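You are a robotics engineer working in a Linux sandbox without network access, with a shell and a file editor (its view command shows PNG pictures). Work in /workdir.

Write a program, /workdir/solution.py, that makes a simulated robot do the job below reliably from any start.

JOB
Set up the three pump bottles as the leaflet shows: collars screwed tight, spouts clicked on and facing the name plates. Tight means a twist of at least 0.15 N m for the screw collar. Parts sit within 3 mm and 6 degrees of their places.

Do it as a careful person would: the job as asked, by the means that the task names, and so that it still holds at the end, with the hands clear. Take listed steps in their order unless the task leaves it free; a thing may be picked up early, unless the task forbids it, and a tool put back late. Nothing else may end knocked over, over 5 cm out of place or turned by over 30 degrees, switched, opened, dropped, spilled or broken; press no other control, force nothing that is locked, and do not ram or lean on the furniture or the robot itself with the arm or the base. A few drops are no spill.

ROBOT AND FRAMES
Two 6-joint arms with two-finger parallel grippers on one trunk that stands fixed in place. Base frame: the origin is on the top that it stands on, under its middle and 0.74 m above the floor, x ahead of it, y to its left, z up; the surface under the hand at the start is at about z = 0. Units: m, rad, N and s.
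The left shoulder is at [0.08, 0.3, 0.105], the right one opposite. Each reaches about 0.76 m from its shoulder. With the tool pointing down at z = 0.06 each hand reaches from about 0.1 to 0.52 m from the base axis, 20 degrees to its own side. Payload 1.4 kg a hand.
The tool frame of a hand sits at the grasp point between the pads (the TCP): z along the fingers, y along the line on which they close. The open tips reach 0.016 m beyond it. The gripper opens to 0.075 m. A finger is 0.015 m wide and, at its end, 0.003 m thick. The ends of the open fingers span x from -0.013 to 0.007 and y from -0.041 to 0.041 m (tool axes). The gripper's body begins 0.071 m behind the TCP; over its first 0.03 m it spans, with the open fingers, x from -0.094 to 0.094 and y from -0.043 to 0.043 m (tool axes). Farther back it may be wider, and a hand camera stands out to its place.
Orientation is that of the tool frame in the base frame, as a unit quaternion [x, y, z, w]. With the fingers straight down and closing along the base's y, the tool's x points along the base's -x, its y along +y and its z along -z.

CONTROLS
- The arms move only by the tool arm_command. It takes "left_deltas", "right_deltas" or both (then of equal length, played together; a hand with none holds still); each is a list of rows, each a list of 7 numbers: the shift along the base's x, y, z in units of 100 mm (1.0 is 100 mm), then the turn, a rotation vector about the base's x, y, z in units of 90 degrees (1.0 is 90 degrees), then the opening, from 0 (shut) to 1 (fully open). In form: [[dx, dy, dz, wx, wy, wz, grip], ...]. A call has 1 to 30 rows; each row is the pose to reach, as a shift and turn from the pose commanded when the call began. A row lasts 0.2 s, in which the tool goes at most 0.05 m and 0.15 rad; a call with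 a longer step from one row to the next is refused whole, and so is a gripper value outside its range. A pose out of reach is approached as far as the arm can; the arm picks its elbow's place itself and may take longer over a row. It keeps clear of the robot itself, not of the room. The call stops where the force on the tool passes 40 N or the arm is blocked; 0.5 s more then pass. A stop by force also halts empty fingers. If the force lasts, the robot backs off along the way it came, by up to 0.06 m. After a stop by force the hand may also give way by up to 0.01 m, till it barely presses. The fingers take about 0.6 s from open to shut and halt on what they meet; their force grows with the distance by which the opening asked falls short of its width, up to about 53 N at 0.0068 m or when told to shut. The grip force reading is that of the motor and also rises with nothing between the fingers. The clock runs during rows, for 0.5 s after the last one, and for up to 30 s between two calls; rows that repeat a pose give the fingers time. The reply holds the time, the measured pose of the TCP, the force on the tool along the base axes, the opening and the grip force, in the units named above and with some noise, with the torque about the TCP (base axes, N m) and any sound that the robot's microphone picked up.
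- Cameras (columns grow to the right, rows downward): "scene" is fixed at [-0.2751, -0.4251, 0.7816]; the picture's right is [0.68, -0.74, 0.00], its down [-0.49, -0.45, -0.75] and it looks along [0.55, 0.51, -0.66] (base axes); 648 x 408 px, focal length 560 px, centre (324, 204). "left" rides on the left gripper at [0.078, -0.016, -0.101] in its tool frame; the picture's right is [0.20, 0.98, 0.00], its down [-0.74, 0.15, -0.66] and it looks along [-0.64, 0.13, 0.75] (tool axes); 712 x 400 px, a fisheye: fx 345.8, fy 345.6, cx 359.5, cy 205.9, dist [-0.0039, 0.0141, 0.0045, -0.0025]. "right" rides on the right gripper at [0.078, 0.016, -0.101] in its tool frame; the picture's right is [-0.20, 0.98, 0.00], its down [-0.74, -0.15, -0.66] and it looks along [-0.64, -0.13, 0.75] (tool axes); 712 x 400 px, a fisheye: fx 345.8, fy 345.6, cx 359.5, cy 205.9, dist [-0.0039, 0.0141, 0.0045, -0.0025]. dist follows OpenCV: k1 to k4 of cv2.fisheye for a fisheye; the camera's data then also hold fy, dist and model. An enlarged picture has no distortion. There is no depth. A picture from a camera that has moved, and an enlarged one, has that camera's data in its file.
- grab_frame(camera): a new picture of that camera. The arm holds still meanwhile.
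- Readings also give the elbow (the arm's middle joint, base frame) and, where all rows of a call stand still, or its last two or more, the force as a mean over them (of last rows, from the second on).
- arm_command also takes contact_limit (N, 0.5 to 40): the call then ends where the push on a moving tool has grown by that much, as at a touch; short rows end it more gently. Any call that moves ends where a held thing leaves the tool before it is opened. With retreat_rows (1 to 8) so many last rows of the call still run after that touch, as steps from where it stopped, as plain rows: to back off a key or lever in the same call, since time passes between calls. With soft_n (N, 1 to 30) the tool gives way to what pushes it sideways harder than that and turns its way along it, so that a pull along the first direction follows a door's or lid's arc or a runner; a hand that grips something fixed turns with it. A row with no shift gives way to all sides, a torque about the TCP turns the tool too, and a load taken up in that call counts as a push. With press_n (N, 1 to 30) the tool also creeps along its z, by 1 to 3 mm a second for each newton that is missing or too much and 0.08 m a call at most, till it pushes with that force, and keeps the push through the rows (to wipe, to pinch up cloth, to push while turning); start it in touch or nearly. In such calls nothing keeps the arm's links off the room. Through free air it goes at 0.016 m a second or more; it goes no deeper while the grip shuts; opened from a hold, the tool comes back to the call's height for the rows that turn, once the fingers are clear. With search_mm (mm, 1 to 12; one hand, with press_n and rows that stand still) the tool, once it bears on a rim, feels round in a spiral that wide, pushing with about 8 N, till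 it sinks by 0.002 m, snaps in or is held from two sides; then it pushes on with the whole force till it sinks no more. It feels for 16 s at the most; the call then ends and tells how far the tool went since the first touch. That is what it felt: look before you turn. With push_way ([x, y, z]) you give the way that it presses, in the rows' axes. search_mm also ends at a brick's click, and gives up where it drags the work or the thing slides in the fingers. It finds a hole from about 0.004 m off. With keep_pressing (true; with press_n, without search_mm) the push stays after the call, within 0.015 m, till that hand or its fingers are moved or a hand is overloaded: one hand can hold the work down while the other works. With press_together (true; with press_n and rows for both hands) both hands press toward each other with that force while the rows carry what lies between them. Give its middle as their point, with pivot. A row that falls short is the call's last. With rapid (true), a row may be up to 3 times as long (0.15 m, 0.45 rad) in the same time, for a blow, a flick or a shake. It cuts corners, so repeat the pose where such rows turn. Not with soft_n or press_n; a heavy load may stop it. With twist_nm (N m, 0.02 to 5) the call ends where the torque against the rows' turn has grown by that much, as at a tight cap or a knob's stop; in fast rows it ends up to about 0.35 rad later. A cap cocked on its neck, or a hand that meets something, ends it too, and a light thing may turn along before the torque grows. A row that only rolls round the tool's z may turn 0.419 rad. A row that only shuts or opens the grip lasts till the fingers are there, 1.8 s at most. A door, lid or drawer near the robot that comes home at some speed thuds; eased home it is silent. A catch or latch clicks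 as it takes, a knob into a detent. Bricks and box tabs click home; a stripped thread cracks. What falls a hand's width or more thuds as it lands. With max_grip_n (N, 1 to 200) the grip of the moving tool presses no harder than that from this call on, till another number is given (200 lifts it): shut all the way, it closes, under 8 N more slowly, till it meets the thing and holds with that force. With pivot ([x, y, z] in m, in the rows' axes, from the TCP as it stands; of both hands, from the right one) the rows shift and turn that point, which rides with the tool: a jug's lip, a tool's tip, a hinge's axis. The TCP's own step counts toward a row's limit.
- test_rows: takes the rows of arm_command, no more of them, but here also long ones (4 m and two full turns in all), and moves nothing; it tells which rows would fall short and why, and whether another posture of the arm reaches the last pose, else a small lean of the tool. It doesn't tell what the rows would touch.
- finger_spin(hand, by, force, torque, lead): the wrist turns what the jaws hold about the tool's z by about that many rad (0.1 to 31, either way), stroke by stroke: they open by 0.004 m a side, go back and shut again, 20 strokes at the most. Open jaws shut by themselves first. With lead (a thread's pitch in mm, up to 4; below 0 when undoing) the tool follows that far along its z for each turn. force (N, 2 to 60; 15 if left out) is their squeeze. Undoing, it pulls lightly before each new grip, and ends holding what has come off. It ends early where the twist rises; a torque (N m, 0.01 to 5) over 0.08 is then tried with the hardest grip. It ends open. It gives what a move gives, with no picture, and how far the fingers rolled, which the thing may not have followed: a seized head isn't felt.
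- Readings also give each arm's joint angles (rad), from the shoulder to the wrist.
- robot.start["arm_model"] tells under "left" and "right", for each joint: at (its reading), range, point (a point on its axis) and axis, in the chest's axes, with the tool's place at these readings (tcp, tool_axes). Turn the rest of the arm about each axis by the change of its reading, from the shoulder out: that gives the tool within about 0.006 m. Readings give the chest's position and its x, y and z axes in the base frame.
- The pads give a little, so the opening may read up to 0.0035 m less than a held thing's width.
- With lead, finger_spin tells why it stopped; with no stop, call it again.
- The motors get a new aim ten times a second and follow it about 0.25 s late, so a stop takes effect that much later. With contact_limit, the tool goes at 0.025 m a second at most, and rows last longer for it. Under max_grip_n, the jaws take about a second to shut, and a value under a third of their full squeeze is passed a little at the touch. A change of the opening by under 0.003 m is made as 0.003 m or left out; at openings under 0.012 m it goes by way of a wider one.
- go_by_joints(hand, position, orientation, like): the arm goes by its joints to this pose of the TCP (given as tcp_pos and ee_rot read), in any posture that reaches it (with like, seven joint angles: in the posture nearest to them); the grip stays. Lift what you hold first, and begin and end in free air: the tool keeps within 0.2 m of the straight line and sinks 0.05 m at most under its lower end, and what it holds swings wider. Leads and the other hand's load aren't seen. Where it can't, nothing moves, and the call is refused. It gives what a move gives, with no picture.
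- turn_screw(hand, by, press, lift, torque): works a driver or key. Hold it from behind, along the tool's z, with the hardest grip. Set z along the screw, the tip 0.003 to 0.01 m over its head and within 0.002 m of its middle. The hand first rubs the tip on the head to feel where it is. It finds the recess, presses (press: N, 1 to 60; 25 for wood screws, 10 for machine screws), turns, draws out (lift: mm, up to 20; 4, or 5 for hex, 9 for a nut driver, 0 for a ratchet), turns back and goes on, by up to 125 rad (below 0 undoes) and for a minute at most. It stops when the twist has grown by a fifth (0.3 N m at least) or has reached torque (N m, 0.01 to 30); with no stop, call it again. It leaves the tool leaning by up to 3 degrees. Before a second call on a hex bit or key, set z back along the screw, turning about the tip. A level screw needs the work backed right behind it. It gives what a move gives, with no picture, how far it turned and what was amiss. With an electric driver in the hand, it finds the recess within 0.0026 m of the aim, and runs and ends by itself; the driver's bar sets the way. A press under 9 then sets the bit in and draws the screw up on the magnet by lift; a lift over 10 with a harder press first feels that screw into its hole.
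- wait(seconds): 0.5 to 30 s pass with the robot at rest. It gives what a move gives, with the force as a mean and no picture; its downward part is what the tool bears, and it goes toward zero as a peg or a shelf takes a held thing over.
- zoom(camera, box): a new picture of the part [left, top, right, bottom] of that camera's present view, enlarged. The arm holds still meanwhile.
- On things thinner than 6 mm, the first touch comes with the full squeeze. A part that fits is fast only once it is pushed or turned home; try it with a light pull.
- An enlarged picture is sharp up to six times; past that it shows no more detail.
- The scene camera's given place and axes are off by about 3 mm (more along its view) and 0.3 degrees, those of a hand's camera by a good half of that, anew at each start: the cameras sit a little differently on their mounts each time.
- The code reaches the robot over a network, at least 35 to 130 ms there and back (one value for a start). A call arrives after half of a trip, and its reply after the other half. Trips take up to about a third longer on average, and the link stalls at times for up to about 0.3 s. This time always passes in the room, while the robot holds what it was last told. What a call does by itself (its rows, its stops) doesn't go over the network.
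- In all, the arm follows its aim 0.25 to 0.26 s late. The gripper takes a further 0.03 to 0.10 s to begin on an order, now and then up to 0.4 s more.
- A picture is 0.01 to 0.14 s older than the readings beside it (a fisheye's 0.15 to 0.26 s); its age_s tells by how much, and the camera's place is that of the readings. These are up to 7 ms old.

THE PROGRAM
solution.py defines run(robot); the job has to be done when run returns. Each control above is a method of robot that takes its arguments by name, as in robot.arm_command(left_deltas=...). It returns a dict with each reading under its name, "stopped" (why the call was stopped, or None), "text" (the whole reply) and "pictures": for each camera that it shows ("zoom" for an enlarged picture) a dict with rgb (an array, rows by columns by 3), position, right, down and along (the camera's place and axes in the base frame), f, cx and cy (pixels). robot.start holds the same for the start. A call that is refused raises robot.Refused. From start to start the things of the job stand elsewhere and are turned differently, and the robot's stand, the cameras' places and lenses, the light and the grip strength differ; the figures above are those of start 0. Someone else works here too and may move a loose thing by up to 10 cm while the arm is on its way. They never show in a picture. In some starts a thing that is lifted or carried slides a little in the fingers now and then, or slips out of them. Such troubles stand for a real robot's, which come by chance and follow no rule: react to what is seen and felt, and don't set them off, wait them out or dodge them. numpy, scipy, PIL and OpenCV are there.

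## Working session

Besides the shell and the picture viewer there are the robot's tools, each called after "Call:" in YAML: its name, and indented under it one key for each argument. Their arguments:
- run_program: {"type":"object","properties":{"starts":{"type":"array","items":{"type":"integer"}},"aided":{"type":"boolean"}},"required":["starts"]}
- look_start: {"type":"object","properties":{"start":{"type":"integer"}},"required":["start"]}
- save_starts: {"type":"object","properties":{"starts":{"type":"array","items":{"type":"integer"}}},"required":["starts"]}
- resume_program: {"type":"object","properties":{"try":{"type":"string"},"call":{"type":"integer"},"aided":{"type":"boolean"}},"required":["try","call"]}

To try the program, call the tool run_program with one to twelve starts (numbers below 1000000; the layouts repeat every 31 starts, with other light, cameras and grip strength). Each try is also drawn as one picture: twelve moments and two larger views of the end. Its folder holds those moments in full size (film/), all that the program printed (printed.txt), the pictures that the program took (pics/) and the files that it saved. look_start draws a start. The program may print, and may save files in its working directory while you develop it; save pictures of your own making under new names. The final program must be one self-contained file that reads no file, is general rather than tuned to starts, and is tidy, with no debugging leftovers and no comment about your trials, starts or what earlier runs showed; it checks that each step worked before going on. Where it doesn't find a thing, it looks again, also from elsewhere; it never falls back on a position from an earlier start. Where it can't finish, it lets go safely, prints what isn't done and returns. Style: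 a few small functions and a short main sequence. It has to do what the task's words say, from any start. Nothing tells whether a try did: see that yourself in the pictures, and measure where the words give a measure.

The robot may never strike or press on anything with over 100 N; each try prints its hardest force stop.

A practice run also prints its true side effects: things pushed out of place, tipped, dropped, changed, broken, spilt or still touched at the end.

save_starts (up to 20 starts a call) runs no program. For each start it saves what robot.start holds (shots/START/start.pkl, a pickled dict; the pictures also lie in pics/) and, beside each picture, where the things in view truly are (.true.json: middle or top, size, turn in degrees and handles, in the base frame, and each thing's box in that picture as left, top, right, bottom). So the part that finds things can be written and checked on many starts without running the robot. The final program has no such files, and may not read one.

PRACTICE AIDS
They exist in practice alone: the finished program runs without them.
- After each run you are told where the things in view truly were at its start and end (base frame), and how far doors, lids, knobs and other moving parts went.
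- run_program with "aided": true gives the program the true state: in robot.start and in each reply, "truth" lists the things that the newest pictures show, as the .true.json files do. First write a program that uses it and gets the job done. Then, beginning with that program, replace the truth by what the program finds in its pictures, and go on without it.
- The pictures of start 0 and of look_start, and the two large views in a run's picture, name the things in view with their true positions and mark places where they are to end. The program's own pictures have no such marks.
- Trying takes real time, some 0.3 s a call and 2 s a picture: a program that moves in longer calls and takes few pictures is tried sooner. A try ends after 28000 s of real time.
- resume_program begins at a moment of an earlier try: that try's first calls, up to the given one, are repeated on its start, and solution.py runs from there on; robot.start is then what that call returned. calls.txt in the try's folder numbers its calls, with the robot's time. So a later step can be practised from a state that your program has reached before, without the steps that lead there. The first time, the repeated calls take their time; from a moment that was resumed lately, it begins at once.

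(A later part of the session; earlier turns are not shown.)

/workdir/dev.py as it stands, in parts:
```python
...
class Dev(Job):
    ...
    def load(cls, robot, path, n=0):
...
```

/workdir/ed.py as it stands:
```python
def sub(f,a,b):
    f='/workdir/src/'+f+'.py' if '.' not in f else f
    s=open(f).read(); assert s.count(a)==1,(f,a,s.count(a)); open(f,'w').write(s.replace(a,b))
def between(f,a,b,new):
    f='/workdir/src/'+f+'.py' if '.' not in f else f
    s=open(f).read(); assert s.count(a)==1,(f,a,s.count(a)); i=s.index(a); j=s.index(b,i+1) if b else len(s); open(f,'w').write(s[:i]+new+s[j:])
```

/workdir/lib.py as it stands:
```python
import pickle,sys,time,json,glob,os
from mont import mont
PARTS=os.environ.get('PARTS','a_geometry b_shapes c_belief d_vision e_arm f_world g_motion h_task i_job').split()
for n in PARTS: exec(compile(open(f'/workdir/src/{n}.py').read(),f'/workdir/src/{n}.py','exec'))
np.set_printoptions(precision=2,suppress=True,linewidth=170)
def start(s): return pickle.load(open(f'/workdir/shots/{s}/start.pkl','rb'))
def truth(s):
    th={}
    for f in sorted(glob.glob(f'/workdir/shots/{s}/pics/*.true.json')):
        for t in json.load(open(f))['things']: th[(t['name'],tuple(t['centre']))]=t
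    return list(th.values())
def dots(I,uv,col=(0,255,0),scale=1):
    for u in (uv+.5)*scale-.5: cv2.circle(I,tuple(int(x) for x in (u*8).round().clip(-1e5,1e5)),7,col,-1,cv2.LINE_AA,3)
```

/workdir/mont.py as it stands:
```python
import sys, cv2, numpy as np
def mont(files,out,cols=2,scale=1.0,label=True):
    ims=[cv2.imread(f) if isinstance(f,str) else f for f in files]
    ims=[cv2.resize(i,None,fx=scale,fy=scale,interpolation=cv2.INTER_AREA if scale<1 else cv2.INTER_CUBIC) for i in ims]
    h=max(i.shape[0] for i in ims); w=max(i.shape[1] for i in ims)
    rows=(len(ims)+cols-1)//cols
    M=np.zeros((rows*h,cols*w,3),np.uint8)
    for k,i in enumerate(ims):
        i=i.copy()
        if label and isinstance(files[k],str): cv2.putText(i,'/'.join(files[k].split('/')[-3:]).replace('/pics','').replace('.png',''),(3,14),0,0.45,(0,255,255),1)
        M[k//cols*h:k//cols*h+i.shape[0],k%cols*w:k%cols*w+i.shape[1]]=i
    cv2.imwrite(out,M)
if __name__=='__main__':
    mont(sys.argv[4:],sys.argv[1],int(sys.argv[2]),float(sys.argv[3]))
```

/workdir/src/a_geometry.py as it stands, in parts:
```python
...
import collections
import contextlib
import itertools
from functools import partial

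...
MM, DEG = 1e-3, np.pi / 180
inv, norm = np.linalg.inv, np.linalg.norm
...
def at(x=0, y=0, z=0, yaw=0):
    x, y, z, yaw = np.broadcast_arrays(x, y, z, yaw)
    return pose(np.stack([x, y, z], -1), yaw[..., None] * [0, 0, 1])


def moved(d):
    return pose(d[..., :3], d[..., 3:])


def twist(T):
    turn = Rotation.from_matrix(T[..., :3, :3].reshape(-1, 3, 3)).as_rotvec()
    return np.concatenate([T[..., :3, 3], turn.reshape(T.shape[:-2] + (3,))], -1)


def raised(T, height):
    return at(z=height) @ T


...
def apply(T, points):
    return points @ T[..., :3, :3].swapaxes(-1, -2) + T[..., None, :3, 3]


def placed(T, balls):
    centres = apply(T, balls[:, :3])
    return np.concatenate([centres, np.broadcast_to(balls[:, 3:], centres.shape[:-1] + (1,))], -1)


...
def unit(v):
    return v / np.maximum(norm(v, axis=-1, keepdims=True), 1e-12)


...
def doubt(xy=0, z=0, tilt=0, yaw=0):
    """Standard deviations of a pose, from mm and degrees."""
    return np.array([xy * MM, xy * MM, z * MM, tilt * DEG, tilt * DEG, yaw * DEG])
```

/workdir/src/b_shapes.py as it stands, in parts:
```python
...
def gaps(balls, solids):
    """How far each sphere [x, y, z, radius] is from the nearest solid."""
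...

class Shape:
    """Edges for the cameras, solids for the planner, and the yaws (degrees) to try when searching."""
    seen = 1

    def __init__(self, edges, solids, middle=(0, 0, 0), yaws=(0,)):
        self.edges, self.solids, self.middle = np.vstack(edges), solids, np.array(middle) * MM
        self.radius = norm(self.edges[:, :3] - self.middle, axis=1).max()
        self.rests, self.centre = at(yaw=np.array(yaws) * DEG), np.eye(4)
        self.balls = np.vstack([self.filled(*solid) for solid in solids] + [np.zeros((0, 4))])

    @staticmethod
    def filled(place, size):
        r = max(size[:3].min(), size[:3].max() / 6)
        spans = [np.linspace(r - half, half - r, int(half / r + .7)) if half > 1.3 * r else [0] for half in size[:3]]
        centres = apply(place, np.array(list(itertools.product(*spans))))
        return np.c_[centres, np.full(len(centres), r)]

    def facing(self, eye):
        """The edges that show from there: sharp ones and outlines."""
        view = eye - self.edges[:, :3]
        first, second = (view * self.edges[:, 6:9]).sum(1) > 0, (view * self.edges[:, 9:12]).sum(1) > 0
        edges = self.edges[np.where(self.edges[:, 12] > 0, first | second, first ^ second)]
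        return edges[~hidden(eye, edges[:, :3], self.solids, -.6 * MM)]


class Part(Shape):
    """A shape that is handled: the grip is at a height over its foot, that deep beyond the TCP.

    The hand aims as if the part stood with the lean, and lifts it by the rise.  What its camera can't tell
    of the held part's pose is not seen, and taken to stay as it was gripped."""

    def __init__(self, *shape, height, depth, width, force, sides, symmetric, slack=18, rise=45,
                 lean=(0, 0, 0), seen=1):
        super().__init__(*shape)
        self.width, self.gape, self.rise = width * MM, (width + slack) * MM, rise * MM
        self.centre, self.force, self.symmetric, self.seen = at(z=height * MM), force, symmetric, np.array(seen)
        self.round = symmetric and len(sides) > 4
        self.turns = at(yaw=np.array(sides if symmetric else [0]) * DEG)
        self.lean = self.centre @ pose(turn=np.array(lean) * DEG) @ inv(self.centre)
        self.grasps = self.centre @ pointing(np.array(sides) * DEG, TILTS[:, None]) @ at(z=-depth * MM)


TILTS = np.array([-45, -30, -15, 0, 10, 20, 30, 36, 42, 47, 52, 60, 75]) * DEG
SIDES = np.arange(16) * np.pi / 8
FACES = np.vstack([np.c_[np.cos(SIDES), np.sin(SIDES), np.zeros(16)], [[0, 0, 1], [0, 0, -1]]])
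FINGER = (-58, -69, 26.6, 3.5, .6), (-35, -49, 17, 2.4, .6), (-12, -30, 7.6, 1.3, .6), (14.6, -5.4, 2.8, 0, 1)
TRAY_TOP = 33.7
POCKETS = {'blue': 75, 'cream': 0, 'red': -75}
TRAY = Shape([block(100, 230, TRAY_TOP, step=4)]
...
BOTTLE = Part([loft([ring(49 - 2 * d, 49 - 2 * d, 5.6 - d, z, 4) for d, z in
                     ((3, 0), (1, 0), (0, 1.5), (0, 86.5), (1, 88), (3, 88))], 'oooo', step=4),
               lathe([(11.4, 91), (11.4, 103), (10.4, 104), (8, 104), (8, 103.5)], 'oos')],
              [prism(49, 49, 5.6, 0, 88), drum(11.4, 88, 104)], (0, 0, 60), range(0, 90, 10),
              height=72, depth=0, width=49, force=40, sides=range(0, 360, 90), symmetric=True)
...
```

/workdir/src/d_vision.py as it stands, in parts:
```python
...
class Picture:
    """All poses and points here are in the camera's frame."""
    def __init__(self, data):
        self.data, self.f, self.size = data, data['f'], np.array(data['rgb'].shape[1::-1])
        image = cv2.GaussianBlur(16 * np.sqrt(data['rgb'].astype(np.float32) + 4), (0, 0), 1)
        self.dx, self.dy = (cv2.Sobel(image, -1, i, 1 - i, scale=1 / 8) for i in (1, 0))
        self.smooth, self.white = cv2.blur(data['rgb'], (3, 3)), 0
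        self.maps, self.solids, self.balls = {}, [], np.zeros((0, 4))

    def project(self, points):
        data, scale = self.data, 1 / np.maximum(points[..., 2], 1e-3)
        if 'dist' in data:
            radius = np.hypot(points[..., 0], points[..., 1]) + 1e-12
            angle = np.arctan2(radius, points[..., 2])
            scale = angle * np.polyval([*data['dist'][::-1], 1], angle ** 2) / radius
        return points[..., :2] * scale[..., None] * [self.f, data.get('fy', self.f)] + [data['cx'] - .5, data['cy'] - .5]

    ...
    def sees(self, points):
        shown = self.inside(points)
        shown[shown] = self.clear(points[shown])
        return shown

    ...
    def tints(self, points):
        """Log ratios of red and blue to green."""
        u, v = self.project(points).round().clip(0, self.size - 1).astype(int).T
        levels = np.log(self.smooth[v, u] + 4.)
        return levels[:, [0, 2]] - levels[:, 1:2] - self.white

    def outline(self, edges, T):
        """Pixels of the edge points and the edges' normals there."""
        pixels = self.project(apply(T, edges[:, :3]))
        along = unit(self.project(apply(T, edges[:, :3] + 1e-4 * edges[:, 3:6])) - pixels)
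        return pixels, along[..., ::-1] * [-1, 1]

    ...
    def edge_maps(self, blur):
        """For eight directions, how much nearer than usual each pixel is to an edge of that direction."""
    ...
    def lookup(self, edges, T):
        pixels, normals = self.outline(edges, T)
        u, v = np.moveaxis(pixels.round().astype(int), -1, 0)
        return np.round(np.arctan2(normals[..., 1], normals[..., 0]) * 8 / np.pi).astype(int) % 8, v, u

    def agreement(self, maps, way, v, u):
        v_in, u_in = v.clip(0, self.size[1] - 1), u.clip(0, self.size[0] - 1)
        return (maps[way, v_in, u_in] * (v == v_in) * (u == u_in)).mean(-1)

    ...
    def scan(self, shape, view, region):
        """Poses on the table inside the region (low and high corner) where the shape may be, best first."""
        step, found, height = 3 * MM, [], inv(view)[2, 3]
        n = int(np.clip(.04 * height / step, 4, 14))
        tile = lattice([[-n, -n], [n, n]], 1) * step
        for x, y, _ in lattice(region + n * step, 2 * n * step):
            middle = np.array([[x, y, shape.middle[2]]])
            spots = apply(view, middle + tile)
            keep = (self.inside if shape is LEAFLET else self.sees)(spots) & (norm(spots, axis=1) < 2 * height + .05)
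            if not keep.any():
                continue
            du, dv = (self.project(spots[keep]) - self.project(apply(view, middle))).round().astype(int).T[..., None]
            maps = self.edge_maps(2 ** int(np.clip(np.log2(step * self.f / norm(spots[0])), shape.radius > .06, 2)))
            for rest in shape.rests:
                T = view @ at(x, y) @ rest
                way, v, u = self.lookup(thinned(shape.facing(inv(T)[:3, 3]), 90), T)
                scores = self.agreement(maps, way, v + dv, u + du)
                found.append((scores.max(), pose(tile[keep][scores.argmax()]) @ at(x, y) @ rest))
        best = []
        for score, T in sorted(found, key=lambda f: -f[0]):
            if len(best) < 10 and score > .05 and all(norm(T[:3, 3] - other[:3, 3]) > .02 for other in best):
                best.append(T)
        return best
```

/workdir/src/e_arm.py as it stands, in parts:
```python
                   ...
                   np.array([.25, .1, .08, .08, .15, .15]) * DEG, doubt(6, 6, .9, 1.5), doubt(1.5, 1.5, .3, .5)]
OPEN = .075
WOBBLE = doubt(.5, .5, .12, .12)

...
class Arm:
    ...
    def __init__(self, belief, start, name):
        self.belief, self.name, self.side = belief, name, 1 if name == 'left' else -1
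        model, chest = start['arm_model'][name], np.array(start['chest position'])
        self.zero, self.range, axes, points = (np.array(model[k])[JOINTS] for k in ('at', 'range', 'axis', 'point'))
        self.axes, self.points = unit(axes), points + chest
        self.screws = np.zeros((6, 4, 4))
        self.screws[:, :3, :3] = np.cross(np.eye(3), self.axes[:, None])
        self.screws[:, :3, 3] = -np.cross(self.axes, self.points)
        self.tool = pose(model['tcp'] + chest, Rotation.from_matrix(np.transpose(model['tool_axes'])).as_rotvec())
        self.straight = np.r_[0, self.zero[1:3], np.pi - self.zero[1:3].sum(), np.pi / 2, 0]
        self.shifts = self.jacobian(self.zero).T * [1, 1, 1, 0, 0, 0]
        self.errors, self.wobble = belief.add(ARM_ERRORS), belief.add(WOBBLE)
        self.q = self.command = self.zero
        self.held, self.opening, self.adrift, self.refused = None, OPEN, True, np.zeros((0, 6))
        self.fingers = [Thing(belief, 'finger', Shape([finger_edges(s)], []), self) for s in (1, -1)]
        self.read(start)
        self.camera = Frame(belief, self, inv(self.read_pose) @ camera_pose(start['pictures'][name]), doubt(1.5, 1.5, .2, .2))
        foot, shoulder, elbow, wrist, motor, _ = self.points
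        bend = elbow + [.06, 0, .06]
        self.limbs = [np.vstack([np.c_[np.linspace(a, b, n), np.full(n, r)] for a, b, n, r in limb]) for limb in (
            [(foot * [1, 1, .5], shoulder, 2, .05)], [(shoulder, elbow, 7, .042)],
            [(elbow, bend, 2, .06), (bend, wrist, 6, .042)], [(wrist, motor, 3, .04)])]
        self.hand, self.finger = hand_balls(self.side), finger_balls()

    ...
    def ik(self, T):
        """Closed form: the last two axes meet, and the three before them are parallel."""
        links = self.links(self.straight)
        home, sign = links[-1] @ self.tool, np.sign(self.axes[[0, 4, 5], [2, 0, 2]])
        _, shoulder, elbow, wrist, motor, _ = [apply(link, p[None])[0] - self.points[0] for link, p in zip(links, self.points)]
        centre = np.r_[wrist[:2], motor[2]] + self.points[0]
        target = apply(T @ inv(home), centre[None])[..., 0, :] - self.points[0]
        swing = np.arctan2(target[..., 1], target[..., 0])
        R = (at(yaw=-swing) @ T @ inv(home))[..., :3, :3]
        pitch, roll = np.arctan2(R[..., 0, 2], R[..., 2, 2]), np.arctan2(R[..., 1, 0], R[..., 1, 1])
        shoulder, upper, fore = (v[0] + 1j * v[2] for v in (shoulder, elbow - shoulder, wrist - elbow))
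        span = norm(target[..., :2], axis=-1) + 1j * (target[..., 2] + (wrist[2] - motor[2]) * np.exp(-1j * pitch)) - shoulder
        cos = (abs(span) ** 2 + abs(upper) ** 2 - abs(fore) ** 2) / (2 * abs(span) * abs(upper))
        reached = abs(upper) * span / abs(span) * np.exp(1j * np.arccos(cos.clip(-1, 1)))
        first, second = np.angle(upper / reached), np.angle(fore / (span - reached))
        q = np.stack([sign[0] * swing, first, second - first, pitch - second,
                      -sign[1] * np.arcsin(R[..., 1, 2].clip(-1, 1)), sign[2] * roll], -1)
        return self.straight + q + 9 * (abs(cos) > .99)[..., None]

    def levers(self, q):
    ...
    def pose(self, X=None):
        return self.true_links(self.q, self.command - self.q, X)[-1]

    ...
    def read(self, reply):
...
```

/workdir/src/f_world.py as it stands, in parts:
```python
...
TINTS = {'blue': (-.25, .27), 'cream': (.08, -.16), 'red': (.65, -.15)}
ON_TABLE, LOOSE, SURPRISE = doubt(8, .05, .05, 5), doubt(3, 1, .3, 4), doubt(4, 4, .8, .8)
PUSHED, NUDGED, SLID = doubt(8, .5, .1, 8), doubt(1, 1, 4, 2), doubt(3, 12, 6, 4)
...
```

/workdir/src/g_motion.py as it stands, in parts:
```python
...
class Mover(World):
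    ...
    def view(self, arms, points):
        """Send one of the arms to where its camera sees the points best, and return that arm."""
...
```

```bash
cd /workdir; cp -r src old/src_035b; cat > e1.py <<'E'
from ed import *
sub('a_geometry', "import contextlib\n", "import contextlib\nimport copy\n")
# elbow
sub('e_arm', "        return self.straight + q + 9 * (abs(cos) > .99)[..., None]\n", "        return self.straight + q\n")
sub('e_arm', "        self.axes, self.points = unit(axes), points + chest\n", "        self.axes, self.points, self.range[2, 0] = unit(axes), points + chest, LEAST_BEND\n")
sub('e_arm', "OPEN = .075\n", "OPEN, LEAST_BEND = .075, 29 * DEG\n")
# shapes
sub('b_shapes', """    \"\"\"Edges for the cameras, solids for the planner, and the yaws (degrees) to try when searching.\"\"\"
    seen = 1
""", """    \"\"\"Edges for the cameras, solids for the planner, and the yaws (degrees) to try when searching.\"\"\"
    seen, step, loose, upright = 1, 3 * MM, np.diag(LOOSE ** 2), True
""")
sub('b_shapes', "        self.rests, self.centre = at(yaw=np.array(yaws) * DEG), np.eye(4)\n", "        self.rests, self.centre, self.outlines = at(yaw=np.array(yaws) * DEG), np.eye(4), {}\n")
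sub('b_shapes', """-.6 * MM)]

""", """-.6 * MM)]

    def outline(self, eye):
        \"\"\"Ninety of the edges that show from about there.\"\"\"
        side = tuple((8 * unit(eye - self.middle)).round())
        if side not in self.outlines:
            edges = self.facing(eye)
            self.outlines[side] = edges[np.linspace(0, len(edges) - 1, 90).astype(int)]
        return self.outlines[side]

    def tipped(self, yaw, tilt, roll=0):
        \"\"\"The shape's pose when it is turned so and touches the table, with its middle over the origin.\"\"\"
        T = at(yaw=yaw) @ pose(turn=np.asarray(tilt)[..., None] * [0, 1, 0]) @ at(yaw=roll) @ pose(-self.middle)
        return raised(T, -apply(T, self.edges[:, :3])[..., 2].min(-1))

    def fallen(self, tilts, rolls):
        \"\"\"A copy that is sought at these tilts and rolls (degrees), on the table and on the tray.\"\"\"
        shape = copy.copy(self)
        yaw, tilt, roll = np.array(list(itertools.product(range(0, 360, 15), tilts, rolls))).T * DEG
        rests, pivot = self.tipped(yaw, tilt, roll), pose(self.middle)
        shape.rests = np.vstack([rests, raised(rests[roll == 0], .03)])
        spread = twist(pivot @ moved(1e-3 * np.diag(FALLEN)) @ inv(pivot)) / 1e-3
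        shape.step, shape.loose, shape.upright = 5 * MM, spread.T @ spread, False
        return shape

""")
sub('b_shapes', "class Shape:\n", "LOOSE, FALLEN = doubt(3, 1, .3, 4), doubt(5, 5, 7, 10)\n\n\nclass Shape:\n")
sub('f_world', "ON_TABLE, LOOSE, SURPRISE = doubt(8, .05, .05, 5), doubt(3, 1, .3, 4), doubt(4, 4, .8, .8)", "ON_TABLE, SURPRISE = doubt(8, .05, .05, 5), doubt(4, 4, .8, .8)")
# vision
sub('d_vision', """        pixels = self.project(apply(T, edges[:, :3]))
        along = unit(self.project(apply(T, edges[:, :3] + 1e-4 * edges[:, 3:6])) - pixels)""", """        pixels = self.project(apply(T, edges[..., :3]))
        along = unit(self.project(apply(T, edges[..., :3] + 1e-4 * edges[..., 3:6])) - pixels)""")
sub('d_vision', "step, found, height = 3 * MM, [], inv(view)[2, 3]", "step, found, height = shape.step, [], inv(view)[2, 3]")
between('d_vision', "            du, dv = (self.project(spots[keep])", "        best = []\n", """            du, dv = (self.project(spots[keep]) - self.project(apply(view, middle))).round().astype(int).T[..., None, None]
            maps = self.edge_maps(2 ** int(np.clip(np.log2(step * self.f / norm(spots[0])), shape.radius > .06, 3 - shape.upright)))
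            for rests in np.array_split(at(x, y) @ shape.rests, len(shape.rests) // 72 + 1):
                edges = np.array([shape.outline(eye) for eye in inv(view @ rests)[:, :3, 3]])
                way, v, u = self.lookup(edges, view @ rests)
                scores = self.agreement(maps, way, v + dv, u + du)
                found += zip(scores.max(0), pose(tile[keep][scores.argmax(0)]) @ rests)
""")
E
python3 e1.py; cat > t_fall.py <<'E'
from lib import *
run=sys.argv[1]; D=pickle.load(open(f'/workdir/fall/{run}.pkl','rb'))
S=BOTTLE.fallen((0,20,45,70,90,110,130),(0,30,60)); print(len(S.rests))
for d in D[:int(sys.argv[2])]:
    p=Picture(d['data']); p.solids,p.balls=d['psolids'],d['pballs']; view=inv(d['pose']); c=np.array(d['truth']['centre'])
    pts=apply(view,c+np.random.default_rng(0).uniform(-.025,.025,(100,3))); vis=p.sees(pts).mean()
    if vis<.3: continue
    t0=time.time(); Ts=p.scan(S,view,d['region']); t1=time.time(); out=[]
    for k,T in enumerate(Ts):
        fit=p.fit(partial(p.visible,S),view@T,S.loose)
        if not fit: continue
        T2=T@moved(fit.twist); e=norm(apply(T2,np.array([[0,0,.052]]))[0]-c)/MM; e0=norm(apply(T,np.array([[0,0,.052]]))[0]-c)/MM
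        g=gaps(placed(T2,S.balls),d['solids']).min()/MM
        if g>-8 and (e0<40 or fit.agreement>.45): out.append(f"#{k} e{e0:.0f}>{e:.0f} t{np.arccos(T2[2,2])/DEG:.0f} a{fit.agreement*100:.0f} s{fit.shown*100:.0f}")
    print(d['n'],f'vis {vis:.1f} d {norm(c-d["pose"][:3,3]):.2f} {t1-t0:.0f}s {time.time()-t1:.0f}s',' | '.join(out),flush=True)
E
(timeout 500 python3 t_fall.py 035_start0 14 > /tmp/f0 & timeout 500 python3 t_fall.py 035_start14 14 > /tmp/f14; wait); cat /tmp/f0 /tmp/f14
```

```text
672
64 vis 1.0 d 0.30 9s 1s #3 e73>71 t130 a60 s100 | #5 e348>348 t11 a68 s100
76 vis 1.0 d 0.39 8s 1s #0 e10>8 t111 a86 s100 | #3 e345>345 t122 a70 s60 | #4 e62>61 t113 a71 s100 | #6 e13>3 t111 a88 s100 | #7 e114>115 t70 a71 s100 | #8 e83>82 t70 a76 s89
80 vis 0.7 d 0.55 10s 1s #2 e233>239 t91 a63 s83 | #3 e217>216 t112 a77 s100 | #6 e227>221 t16 a57 s100 | #7 e262>265 t124 a70 s100 | #9 e270>274 t115 a56 s100
83 vis 1.0 d 0.32 7s 2s #1 e167>163 t132 a60 s76 | #2 e11>12 t107 a92 s88 | #3 e93>85 t126 a81 s100 | #5 e80>84 t125 a77 s100 | #7 e54>45 t129 a83 s100
87 vis 1.0 d 0.44 9s 1s #0 e25>24 t115 a66 s100 | #2 e134>139 t125 a58 s59 | #5 e53>52 t115 a60 s98 | #6 e304>302 t101 a61 s100 | #7 e315>314 t94 a67 s99
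93 vis 0.5 d 0.42 5s 1s #1 e198>190 t14 a51 s75 | #3 e172>173 t97 a49 s85 | #4 e178>178 t112 a62 s84 | #5 e31>34 t131 a90 s52 | #6 e194>191 t11 a52 s74 | #8 e71>72 t120 a76 s100
97 vis 1.0 d 0.46 8s 1s #0 e170>172 t13 a66 s96 | #1 e53>58 t126 a48 s81 | #3 e161>159 t21 a58 s96 | #4 e34>35 t110 a67 s77 | #6 e423>425 t133 a80 s100 | #7 e28>18 t110 a72 s84 | #8 e46>44 t109 a78 s93
111 vis 1.0 d 0.33 8s 1s #0 e131>133 t108 a77 s100 | #3 e104>110 t26 a56 s87 | #5 e113>123 t121 a70 s87 | #9 e78>79 t129 a87 s57
114 vis 1.0 d 0.34 7s 1s #1 e195>191 t66 a72 s74 | #7 e390>383 t127 a58 s76
117 vis 1.0 d 0.30 6s 1s #1 e172>168 t126 a80 s94 | #5 e11>6 t111 a89 s100 | #6 e77>82 t131 a78 s100 | #9 e104>100 t105 a70 s87
672
102 vis 0.9 d 1.80 13s 1s #1 e45>45 t134 a82 s64 | #4 e223>224 t105 a77 s91 | #5 e14>7 t130 a88 s82 | #6 e474>471 t113 a76 s87 | #7 e455>458 t108 a51 s60
108 vis 0.4 d 0.34 10s 1s #0 e236>235 t110 a57 s69 | #1 e104>101 t125 a68 s100 | #3 e156>157 t107 a67 s100 | #5 e83>81 t125 a80 s100 | #6 e169>166 t114 a73 s100 | #9 e118>118 t111 a70 s100
112 vis 1.0 d 0.33 9s 1s #0 e97>99 t126 a75 s100 | #1 e10>6 t126 a98 s100 | #2 e73>73 t127 a76 s81 | #6 e250>250 t111 a70 s98 | #8 e94>94 t46 a54 s95 | #9 e192>196 t18 a60 s71
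119 vis 0.9 d 0.42 9s 1s #0 e391>389 t106 a70 s100 | #3 e166>169 t116 a63 s93 | #6 e87>86 t122 a73 s74 | #9 e47>50 t125 a52 s42
124 vis 1.0 d 0.42 9s 1s #3 e5>13 t111 a65 s87 | #5 e21>19 t99 a73 s82 | #8 e10>15 t123 a68 s84
131 vis 0.9 d 0.42 8s 1s #0 e59>57 t101 a68 s85 | #1 e55>54 t131 a74 s53 | #2 e38>42 t108 a73 s98 | #3 e83>80 t12 a65 s80 | #5 e69>65 t54 a55 s66 | #6 e74>69 t125 a64 s83 | #7 e73>74 t125 a67 s55 | #8 e71>68 t22 a61 s66 | #9 e34>40 t95 a62 s100
136 vis 0.9 d 0.41 7s 1s #0 e34>36 t119 a69 s72 | #1 e35>34 t110 a67 s52 | #2 e398>396 t127 a53 s80 | #5 e53>55 t83 a69 s63 | #6 e29>22 t114 a84 s88
139 vis 0.6 d 0.38 6s 1s #1 e30>26 t109 a95 s83 | #6 e310>310 t118 a63 s100 | #7 e161>164 t110 a49 s88
143 vis 0.9 d 0.44 8s 1s #0 e42>44 t109 a77 s83 | #3 e16>17 t135 a67 s65 | #7 e22>18 t86 a51 s36
147 vis 0.9 d 0.30 9s 1s #1 e144>144 t26 a66 s100 | #2 e134>136 t128 a63 s90
155 vis 1.0 d 0.37 7s 1s #0 e19>13 t131 a77 s60 | #1 e6>13 t104 a69 s81 | #3 e29>24 t110 a67 s54 | #6 e21>23 t112 a60 s60 | #7 e171>171 t46 a48 s84 | #8 e64>68 t115 a59 s93
```

```bash
cd /workdir; python3 - <<'E'
import cv2,numpy as np,pickle
ims=[]
for run,ns in (('035_start0',(64,111,114)),('035_start14',(112,124,147))):
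    for d in pickle.load(open(f'fall/{run}.pkl','rb')):
        if d['n'] in ns: ims.append(d['data']['rgb'][...,::-1])
cv2.imwrite('/tmp/a.png',np.vstack([np.hstack([ims[k],ims[k+3]]) for k in range(3)]))
E
```

```text
(no output)
```

View /tmp/a.png

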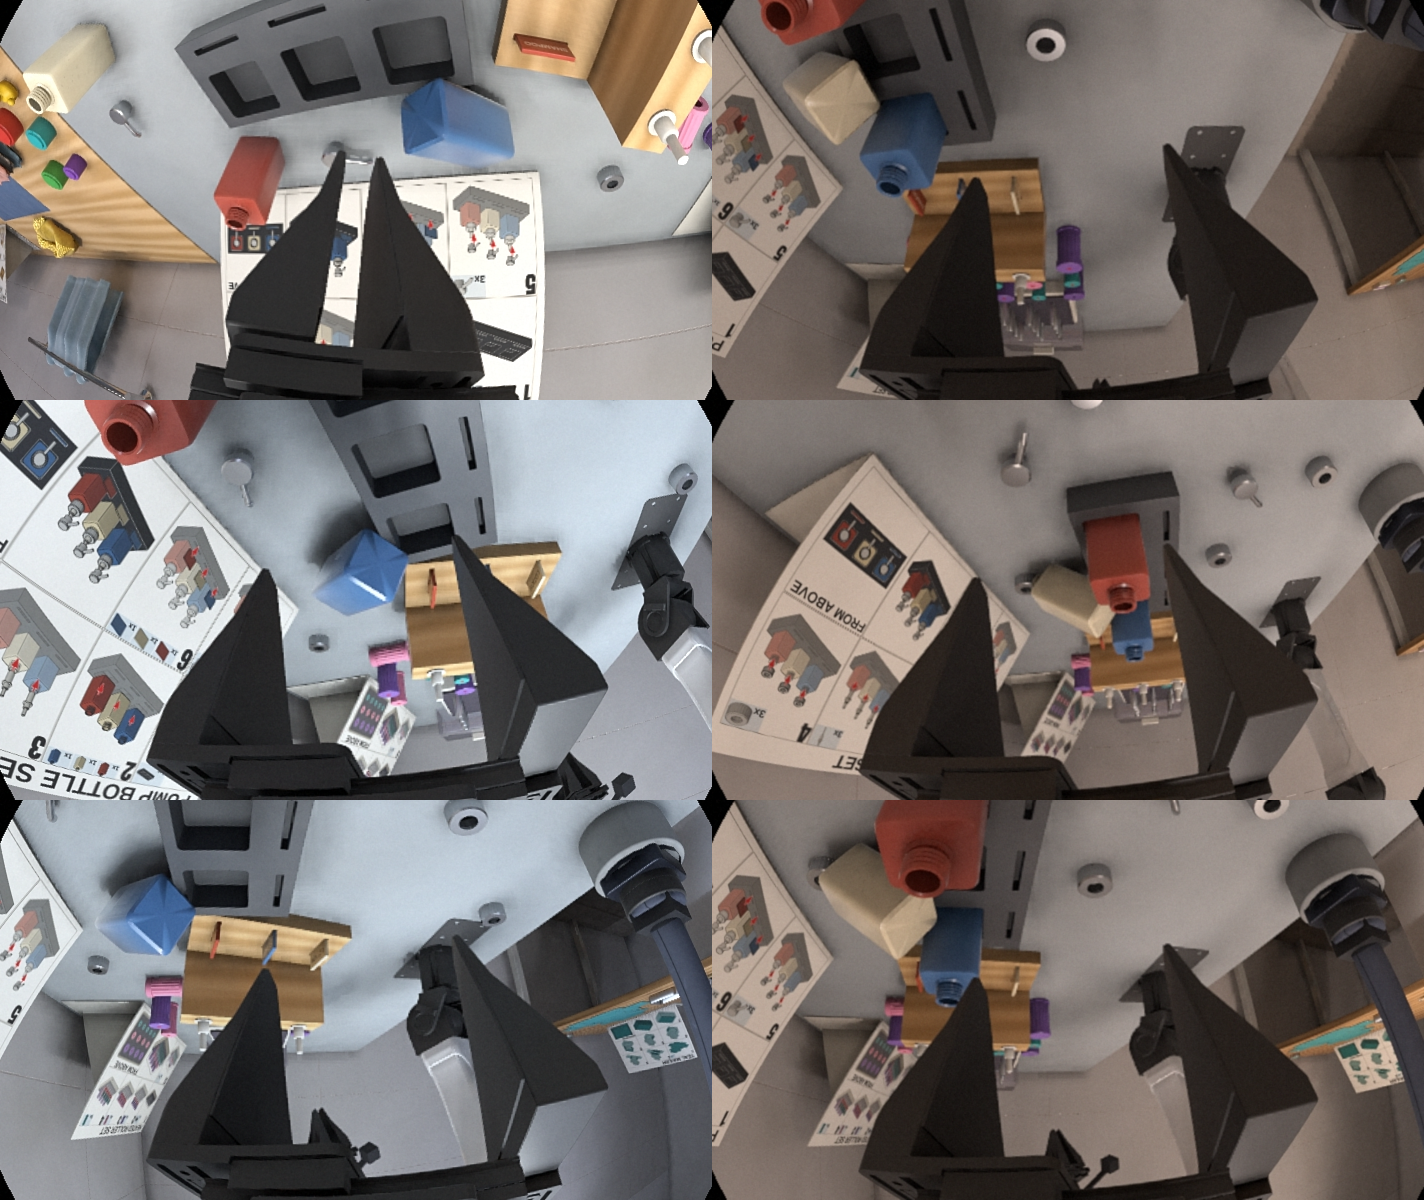

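```bash
cd /workdir; cat > t_mask.py <<'E'
from lib import *
def likeness(p,tint):
    levels=np.log(cv2.blur(p.data['rgb'],(3,3))+4.); t=levels[...,[0,2]]-levels[...,1:2]-p.white
    z=(t[...,0]+1j*t[...,1])/complex(*tint)
    m=np.exp(-abs(np.log(z+1e-6))**4/.6**4)
    return cv2.medianBlur(np.float32(m),5)
ims=[]
for run,ck,ns,col in (('035_start0',36,(64,111,58),0),('035_start14',81,(112,124,102),1),('035_start7',22,(41,44,52),2)):
    st=pickle.load(open(f'runs/{run}/ck_{ck}.pkl','rb')); tints=[np.median(t[2],0) for t in st['things'][3:6]]
    tint=min(tints,key=lambda t:norm(t-list(TINTS.values())[col])); print(run,tints,[len(t[2]) for t in st['things'][3:6]])
    row=[]
    for d in pickle.load(open(f'fall/{run}.pkl','rb')):
        if d['n'] in ns:
            p=Picture(d['data']); p.white=d['white']; row.append(cv2.resize((likeness(p,tint)[...,None]*p.data['rgb'][...,::-1]).astype(np.uint8),(534,300)))
    ims.append(np.hstack(row))
cv2.imwrite('/tmp/a.png',np.vstack(ims))
E
python3 t_mask.py
```

```text
035_start0 [array([ 0.07, -0.14]), array([-0.28,  0.31]), array([ 0.78, -0.17])] [3, 7, 5]
035_start14 [array([ 0.09, -0.19]), array([ 0.77, -0.18]), array([-0.27,  0.29])] [8, 15, 18]
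035_start7 [array([ 0.73, -0.18]), array([ 0.09, -0.18]), array([-0.33,  0.34])] [3, 4, 3]
```

View /tmp/a.png

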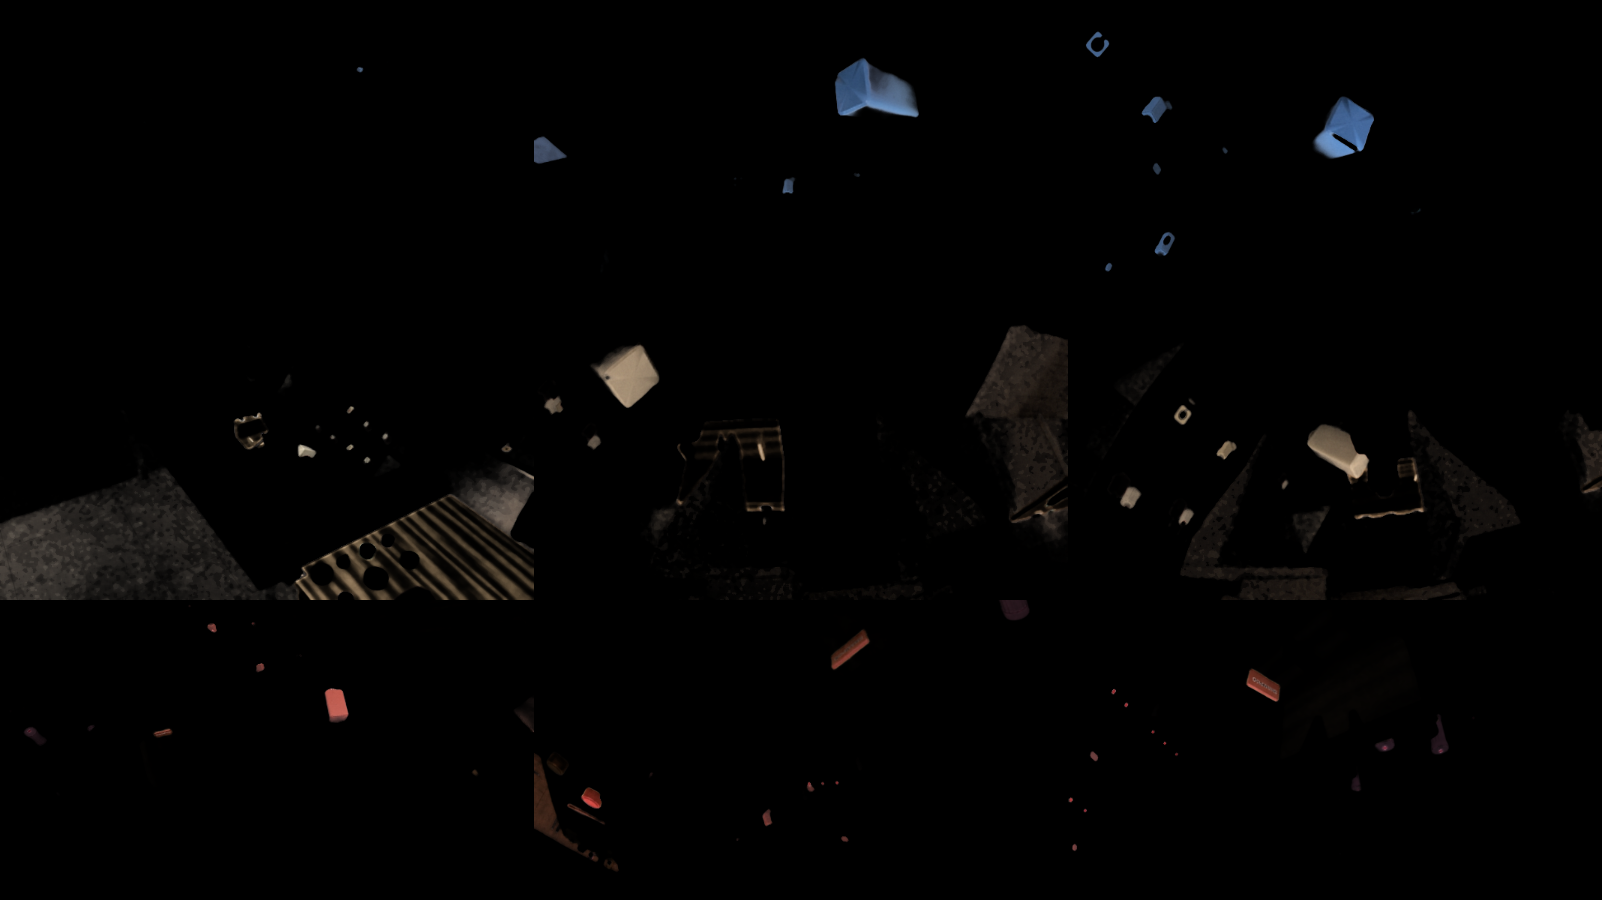

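```bash
cd /workdir; cat > e2.py <<'E'
from ed import *
sub('d_vision', """        self.smooth, self.white = cv2.blur(data['rgb'], (3, 3)), 0
""", """        levels = np.log(cv2.blur(data['rgb'], (3, 3)) + np.float32(4))
        self.ratios, self.white = levels[..., [0, 2]] - levels[..., 1:2], 0
""")
sub('d_vision', """        levels = np.log(self.smooth[v, u] + 4.)
        return levels[:, [0, 2]] - levels[:, 1:2] - self.white
""", """        return self.ratios[v, u] - self.white

    def around(self, tint):
        \"\"\"A copy that has edges only in and around the areas of that tint.\"\"\"
        picture, alike = copy.copy(self), abs(np.log((self.ratios - self.white) @ [1, 1j] / complex(*tint) + 1e-6)) < .65
        near = cv2.dilate(cv2.erode(np.uint8(alike), np.ones((7, 7))), np.ones((19, 19)))
        picture.dx, picture.dy, picture.maps = self.dx * near, self.dy * near, {}
        return picture
""")
E
python3 e2.py; python3 - <<'E'
s=open('/workdir/t_fall.py').read()
s=s.replace("for d in D[:","""ck,col={'035_start0':(36,0),'035_start14':(81,1),'035_start7':(22,2)}[run]
st=pickle.load(open(f'runs/{run}/ck_{ck}.pkl','rb')); tint=min([np.median(t[2],0) for t in st['things'][3:6]],key=lambda t:norm(t-list(TINTS.values())[col]))
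for d in D[:""").replace("p.solids,p.balls=d['psolids'],d['pballs'];","p.solids,p.balls=d['psolids'],d['pballs']; p.white=d['white']; p=p.around(tint);").replace("if vis<.3: continue","")
s=s.replace("(e0<40 or fit.agreement>.45): out.append(f","fit.agreement>.4: out.append((fit.agreement*min(1,fit.shown+.3),f").replace("""s{fit.shown*100:.0f}")""","""s{fit.shown*100:.0f}"))""").replace("' | '.join(out)","' | '.join(o for _,o in sorted(out)[::-1][:3])")
open('/workdir/t_fall.py','w').write(s)
E
(timeout 570 python3 t_fall.py 035_start0 16 > /tmp/f0; timeout 250 python3 t_fall.py 035_start7 14 > /tmp/f7) & timeout 570 python3 t_fall.py 035_start14 22 > /tmp/f14; wait; cat /tmp/f0; cat /tmp/f14 /tmp/f7
```

```text
672
672
672Traceback (most recent call last):
  File "/workdir/t_fall.py", line 7, in <module>
    p=Picture(d['data']); p.solids,p.balls=d['psolids'],d['pballs']; p.white=d['white']; p=p.around(tint); view=inv(d['pose']); c=np.array(d['truth']['centre'])
                                                                                           ~~~~~~~~^^^^^^
  File "/workdir/src/d_vision.py", line 69, in around
    picture.dx, picture.dy, picture.maps = self.dx * near, self.dy * near, {}
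                                           ~~~~~~~~^~~~~~
ValueError: operands could not be broadcast together with shapes (408,648,3) (408,648) 
Traceback (most recent call last):
  File "/workdir/t_fall.py", line 7, in <module>
    p=Picture(d['data']); p.solids,p.balls=d['psolids'],d['pballs']; p.white=d['white']; p=p.around(tint); view=inv(d['pose']); c=np.array(d['truth']['centre'])
                                                                                           ~~~~~~~~^^^^^^
  File "/workdir/src/d_vision.py", line 69, in around
    picture.dx, picture.dy, picture.maps = self.dx * near, self.dy * near, {}
                                           ~~~~~~~~^~~~~~
ValueError: operands could not be broadcast together with shapes (408,648,3) (408,648) 
Traceback (most recent call last):
  File "/workdir/t_fall.py", line 7, in <module>
    p=Picture(d['data']); p.solids,p.balls=d['psolids'],d['pballs']; p.white=d['white']; p=p.around(tint); view=inv(d['pose']); c=np.array(d['truth']['centre'])
                                                                                           ~~~~~~~~^^^^^^
  File "/workdir/src/d_vision.py", line 69, in around
    picture.dx, picture.dy, picture.maps = self.dx * near, self.dy * near, {}
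                                           ~~~~~~~~^~~~~~
ValueError: operands could not be broadcast together with shapes (408,648,3) (408,648) 
```

```bash
cd /workdir; python3 - <<'E'
from ed import *
sub('d_vision', "np.ones((19, 19)))\n", "np.ones((19, 19)))[..., None]\n")
E
(timeout 300 python3 t_fall.py 035_start0 16 > /tmp/f0; timeout 250 python3 t_fall.py 035_start7 14 > /tmp/f7) & timeout 570 python3 t_fall.py 035_start14 22 > /tmp/f14; wait; cat /tmp/f0; cat /tmp/f14 /tmp/f7
```

```text
672
58 vis 0.0 d 1.19 10s 0s 
64 vis 1.0 d 0.30 9s 1s #0 e3>6 t112 a76 s100 | #3 e23>20 t99 a56 s81 | #7 e21>19 t68 a55 s100
68 vis 0.0 d 0.43 8s 1s #8 e214>219 t73 a49 s82 | #6 e119>122 t59 a40 s87
76 vis 1.0 d 0.39 7s 1s #0 e10>6 t112 a84 s100 | #9 e18>15 t119 a78 s99 | #4 e37>32 t129 a68 s60
80 vis 0.7 d 0.55 9s 2s 
83 vis 1.0 d 0.32 7s 1s #0 e3>5 t112 a76 s99 | #6 e56>45 t128 a72 s100 | #3 e27>26 t127 a58 s93
87 vis 1.0 d 0.44 9s 1s #1 e28>26 t113 a63 s96 | #6 e20>25 t112 a61 s81 | #4 e27>26 t121 a51 s89
91 vis 0.3 d 0.21 4s 1s #0 e14>9 t144 a72 s67 | #7 e7>6 t122 a88 s35 | #3 e186>185 t25 a47 s77
93 vis 0.5 d 0.42 5s 1s #0 e54>52 t126 a82 s71 | #2 e36>39 t143 a72 s63 | #1 e19>14 t77 a71 s62
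97 vis 1.0 d 0.46 8s 1s #1 e24>26 t111 a76 s94 | #2 e22>22 t112 a70 s93 | #0 e60>61 t110 a52 s100
103 vis 0.0 d 0.44 8s 1s #1 e190>184 t17 a52 s81 | #0 e188>183 t15 a50 s85 | #8 e180>182 t12 a48 s82
111 vis 1.0 d 0.33 8s 1s #7 e62>62 t128 a55 s98 | #1 e11>9 t115 a55 s100 | #4 e27>30 t124 a52 s89
114 vis 1.0 d 0.34 8s 1s #7 e22>22 t110 a59 s90 | #1 e37>36 t101 a59 s89 | #0 e24>22 t113 a51 s98
117 vis 1.0 d 0.30 6s 1s #0 e11>6 t111 a86 s98 | #5 e19>14 t133 a65 s100 | #4 e10>3 t121 a62 s96
123 vis 1.0 d 1.19 9s 1s #3 e81>81 t132 a76 s87 | #4 e84>85 t124 a76 s100 | #1 e15>14 t117 a74 s95
130 vis 1.0 d 0.59 9s 1s #1 e84>79 t110 a81 s100 | #7 e187>186 t40 a51 s76 | #3 e210>209 t6 a46 s87
672
102 vis 0.9 d 1.80 13s 1s #9 e35>35 t111 a94 s71 | #5 e36>38 t119 a92 s77 | #1 e14>7 t138 a89 s80
108 vis 0.4 d 0.34 10s 1s #1 e10>6 t126 a89 s61 | #4 e20>19 t102 a75 s59 | #0 e22>23 t116 a68 s65
112 vis 1.0 d 0.33 10s 1s #1 e40>43 t115 a71 s60 | #5 e18>9 t126 a62 s100 | #4 e16>15 t114 a57 s88
116 vis 0.0 d 0.39 3s 1s #4 e558>560 t129 a69 s76 | #8 e562>564 t49 a66 s50 | #5 e494>494 t46 a45 s84
119 vis 0.9 d 0.42 9s 1s #5 e32>39 t147 a60 s74 | #0 e16>15 t108 a55 s89 | #4 e29>28 t110 a53 s64
124 vis 1.0 d 0.42 8s 1s #8 e4>10 t127 a92 s77 | #1 e4>12 t113 a73 s89 | #0 e22>20 t82 a71 s76
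129 vis 0.0 d 0.18 3s 1s 
131 vis 0.9 d 0.42 7s 1s #7 e55>39 t107 a89 s100 | #6 e50>49 t100 a63 s97 | #9 e33>32 t110 a62 s100
136 vis 0.9 d 0.41 7s 1s #0 e34>27 t113 a83 s89 | #1 e34>27 t110 a75 s89 | #2 e15>16 t128 a78 s54
139 vis 0.6 d 0.38 6s 1s #0 e30>27 t110 a92 s83 | #1 e34>34 t108 a90 s72 | #3 e26>26 t109 a92 s41
143 vis 0.9 d 0.44 8s 1s #1 e20>23 t113 a81 s99 | #0 e31>29 t110 a74 s100 | #2 e14>15 t132 a70 s74
147 vis 0.9 d 0.30 8s 1s #7 e52>50 t127 a67 s74 | #2 e13>8 t131 a65 s84 | #3 e20>20 t103 a62 s77
150 vis 0.0 d 0.41 8s 1s #0 e409>407 t110 a62 s100 | #3 e532>529 t139 a61 s46
155 vis 1.0 d 0.37 7s 1s #0 e5>3 t126 a98 s99 | #1 e16>18 t116 a70 s100 | #5 e20>11 t119 a64 s100
161 vis 0.9 d 1.80 11s 1s #5 e6>6 t126 a100 s77 | #1 e51>51 t127 a100 s76 | #4 e53>56 t132 a86 s78
165 vis 0.4 d 0.48 10s 1s #7 e45>46 t117 a78 s64 | #0 e233>234 t18 a44 s100
170 vis 0.9 d 0.47 10s 1s #5 e23>33 t115 a71 s98 | #3 e23>22 t118 a63 s100 | #0 e38>34 t110 a62 s100
173 vis 0.0 d 0.61 3s 1s #0 e345>343 t129 a68 s86 | #5 e307>305 t107 a58 s69 | #8 e317>318 t89 a57 s71
175 vis 0.6 d 0.32 9s 1s #6 e376>373 t115 a71 s100 | #0 e376>380 t113 a71 s91 | #3 e9>9 t131 a72 s64
177 vis 1.0 d 0.30 10s 1s #0 e10>8 t130 a85 s100 | #4 e440>442 t109 a57 s100 | #3 e27>26 t130 a57 s100
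184 vis 1.0 d 0.33 8s 1s #1 e28>27 t120 a84 s100 | #0 e28>23 t131 a81 s61 | #9 e17>11 t99 a62 s73
188 vis 0.6 d 0.33 6s 1s #0 e30>24 t125 a90 s84 | #2 e14>14 t110 a67 s64 | #8 e14>11 t101 a67 s59
672
41 vis 1.0 d 1.13 15s 1s #3 e18>15 t128 a94 s100 | #4 e53>47 t130 a90 s100 | #0 e50>49 t120 a89 s100
44 vis 0.0 d 0.55 7s 1s 
48 vis 0.0 d 0.46 8s 1s #4 e441>443 t144 a49 s95 | #9 e439>444 t144 a44 s96
50 vis 0.0 d 0.27 3s 2s #3 e211>210 t26 a47 s82
52 vis 0.0 d 0.41 6s 1s 
56 vis 0.0 d 0.63 6s 1s 
58 vis 1.0 d 0.41 7s 1s #0 e6>1 t91 a75 s93 | #3 e101>96 t119 a65 s97 | #5 e22>16 t90 a63 s96
63 vis 0.0 d 0.23 6s 1s 
67 vis 0.0 d 0.32 6s 1s 
70 vis 0.0 d 0.36 6s 2s #4 e407>404 t54 a56 s69
72 vis 0.0 d 0.30 7s 1s 
74 vis 0.0 d 0.33 6s 1s 
76 vis 0.0 d 0.28 6s 1s 
80 vis 0.0 d 0.32 5s 2s #8 e400>405 t82 a46 s87 | #0 e411>411 t83 a46 s90
```

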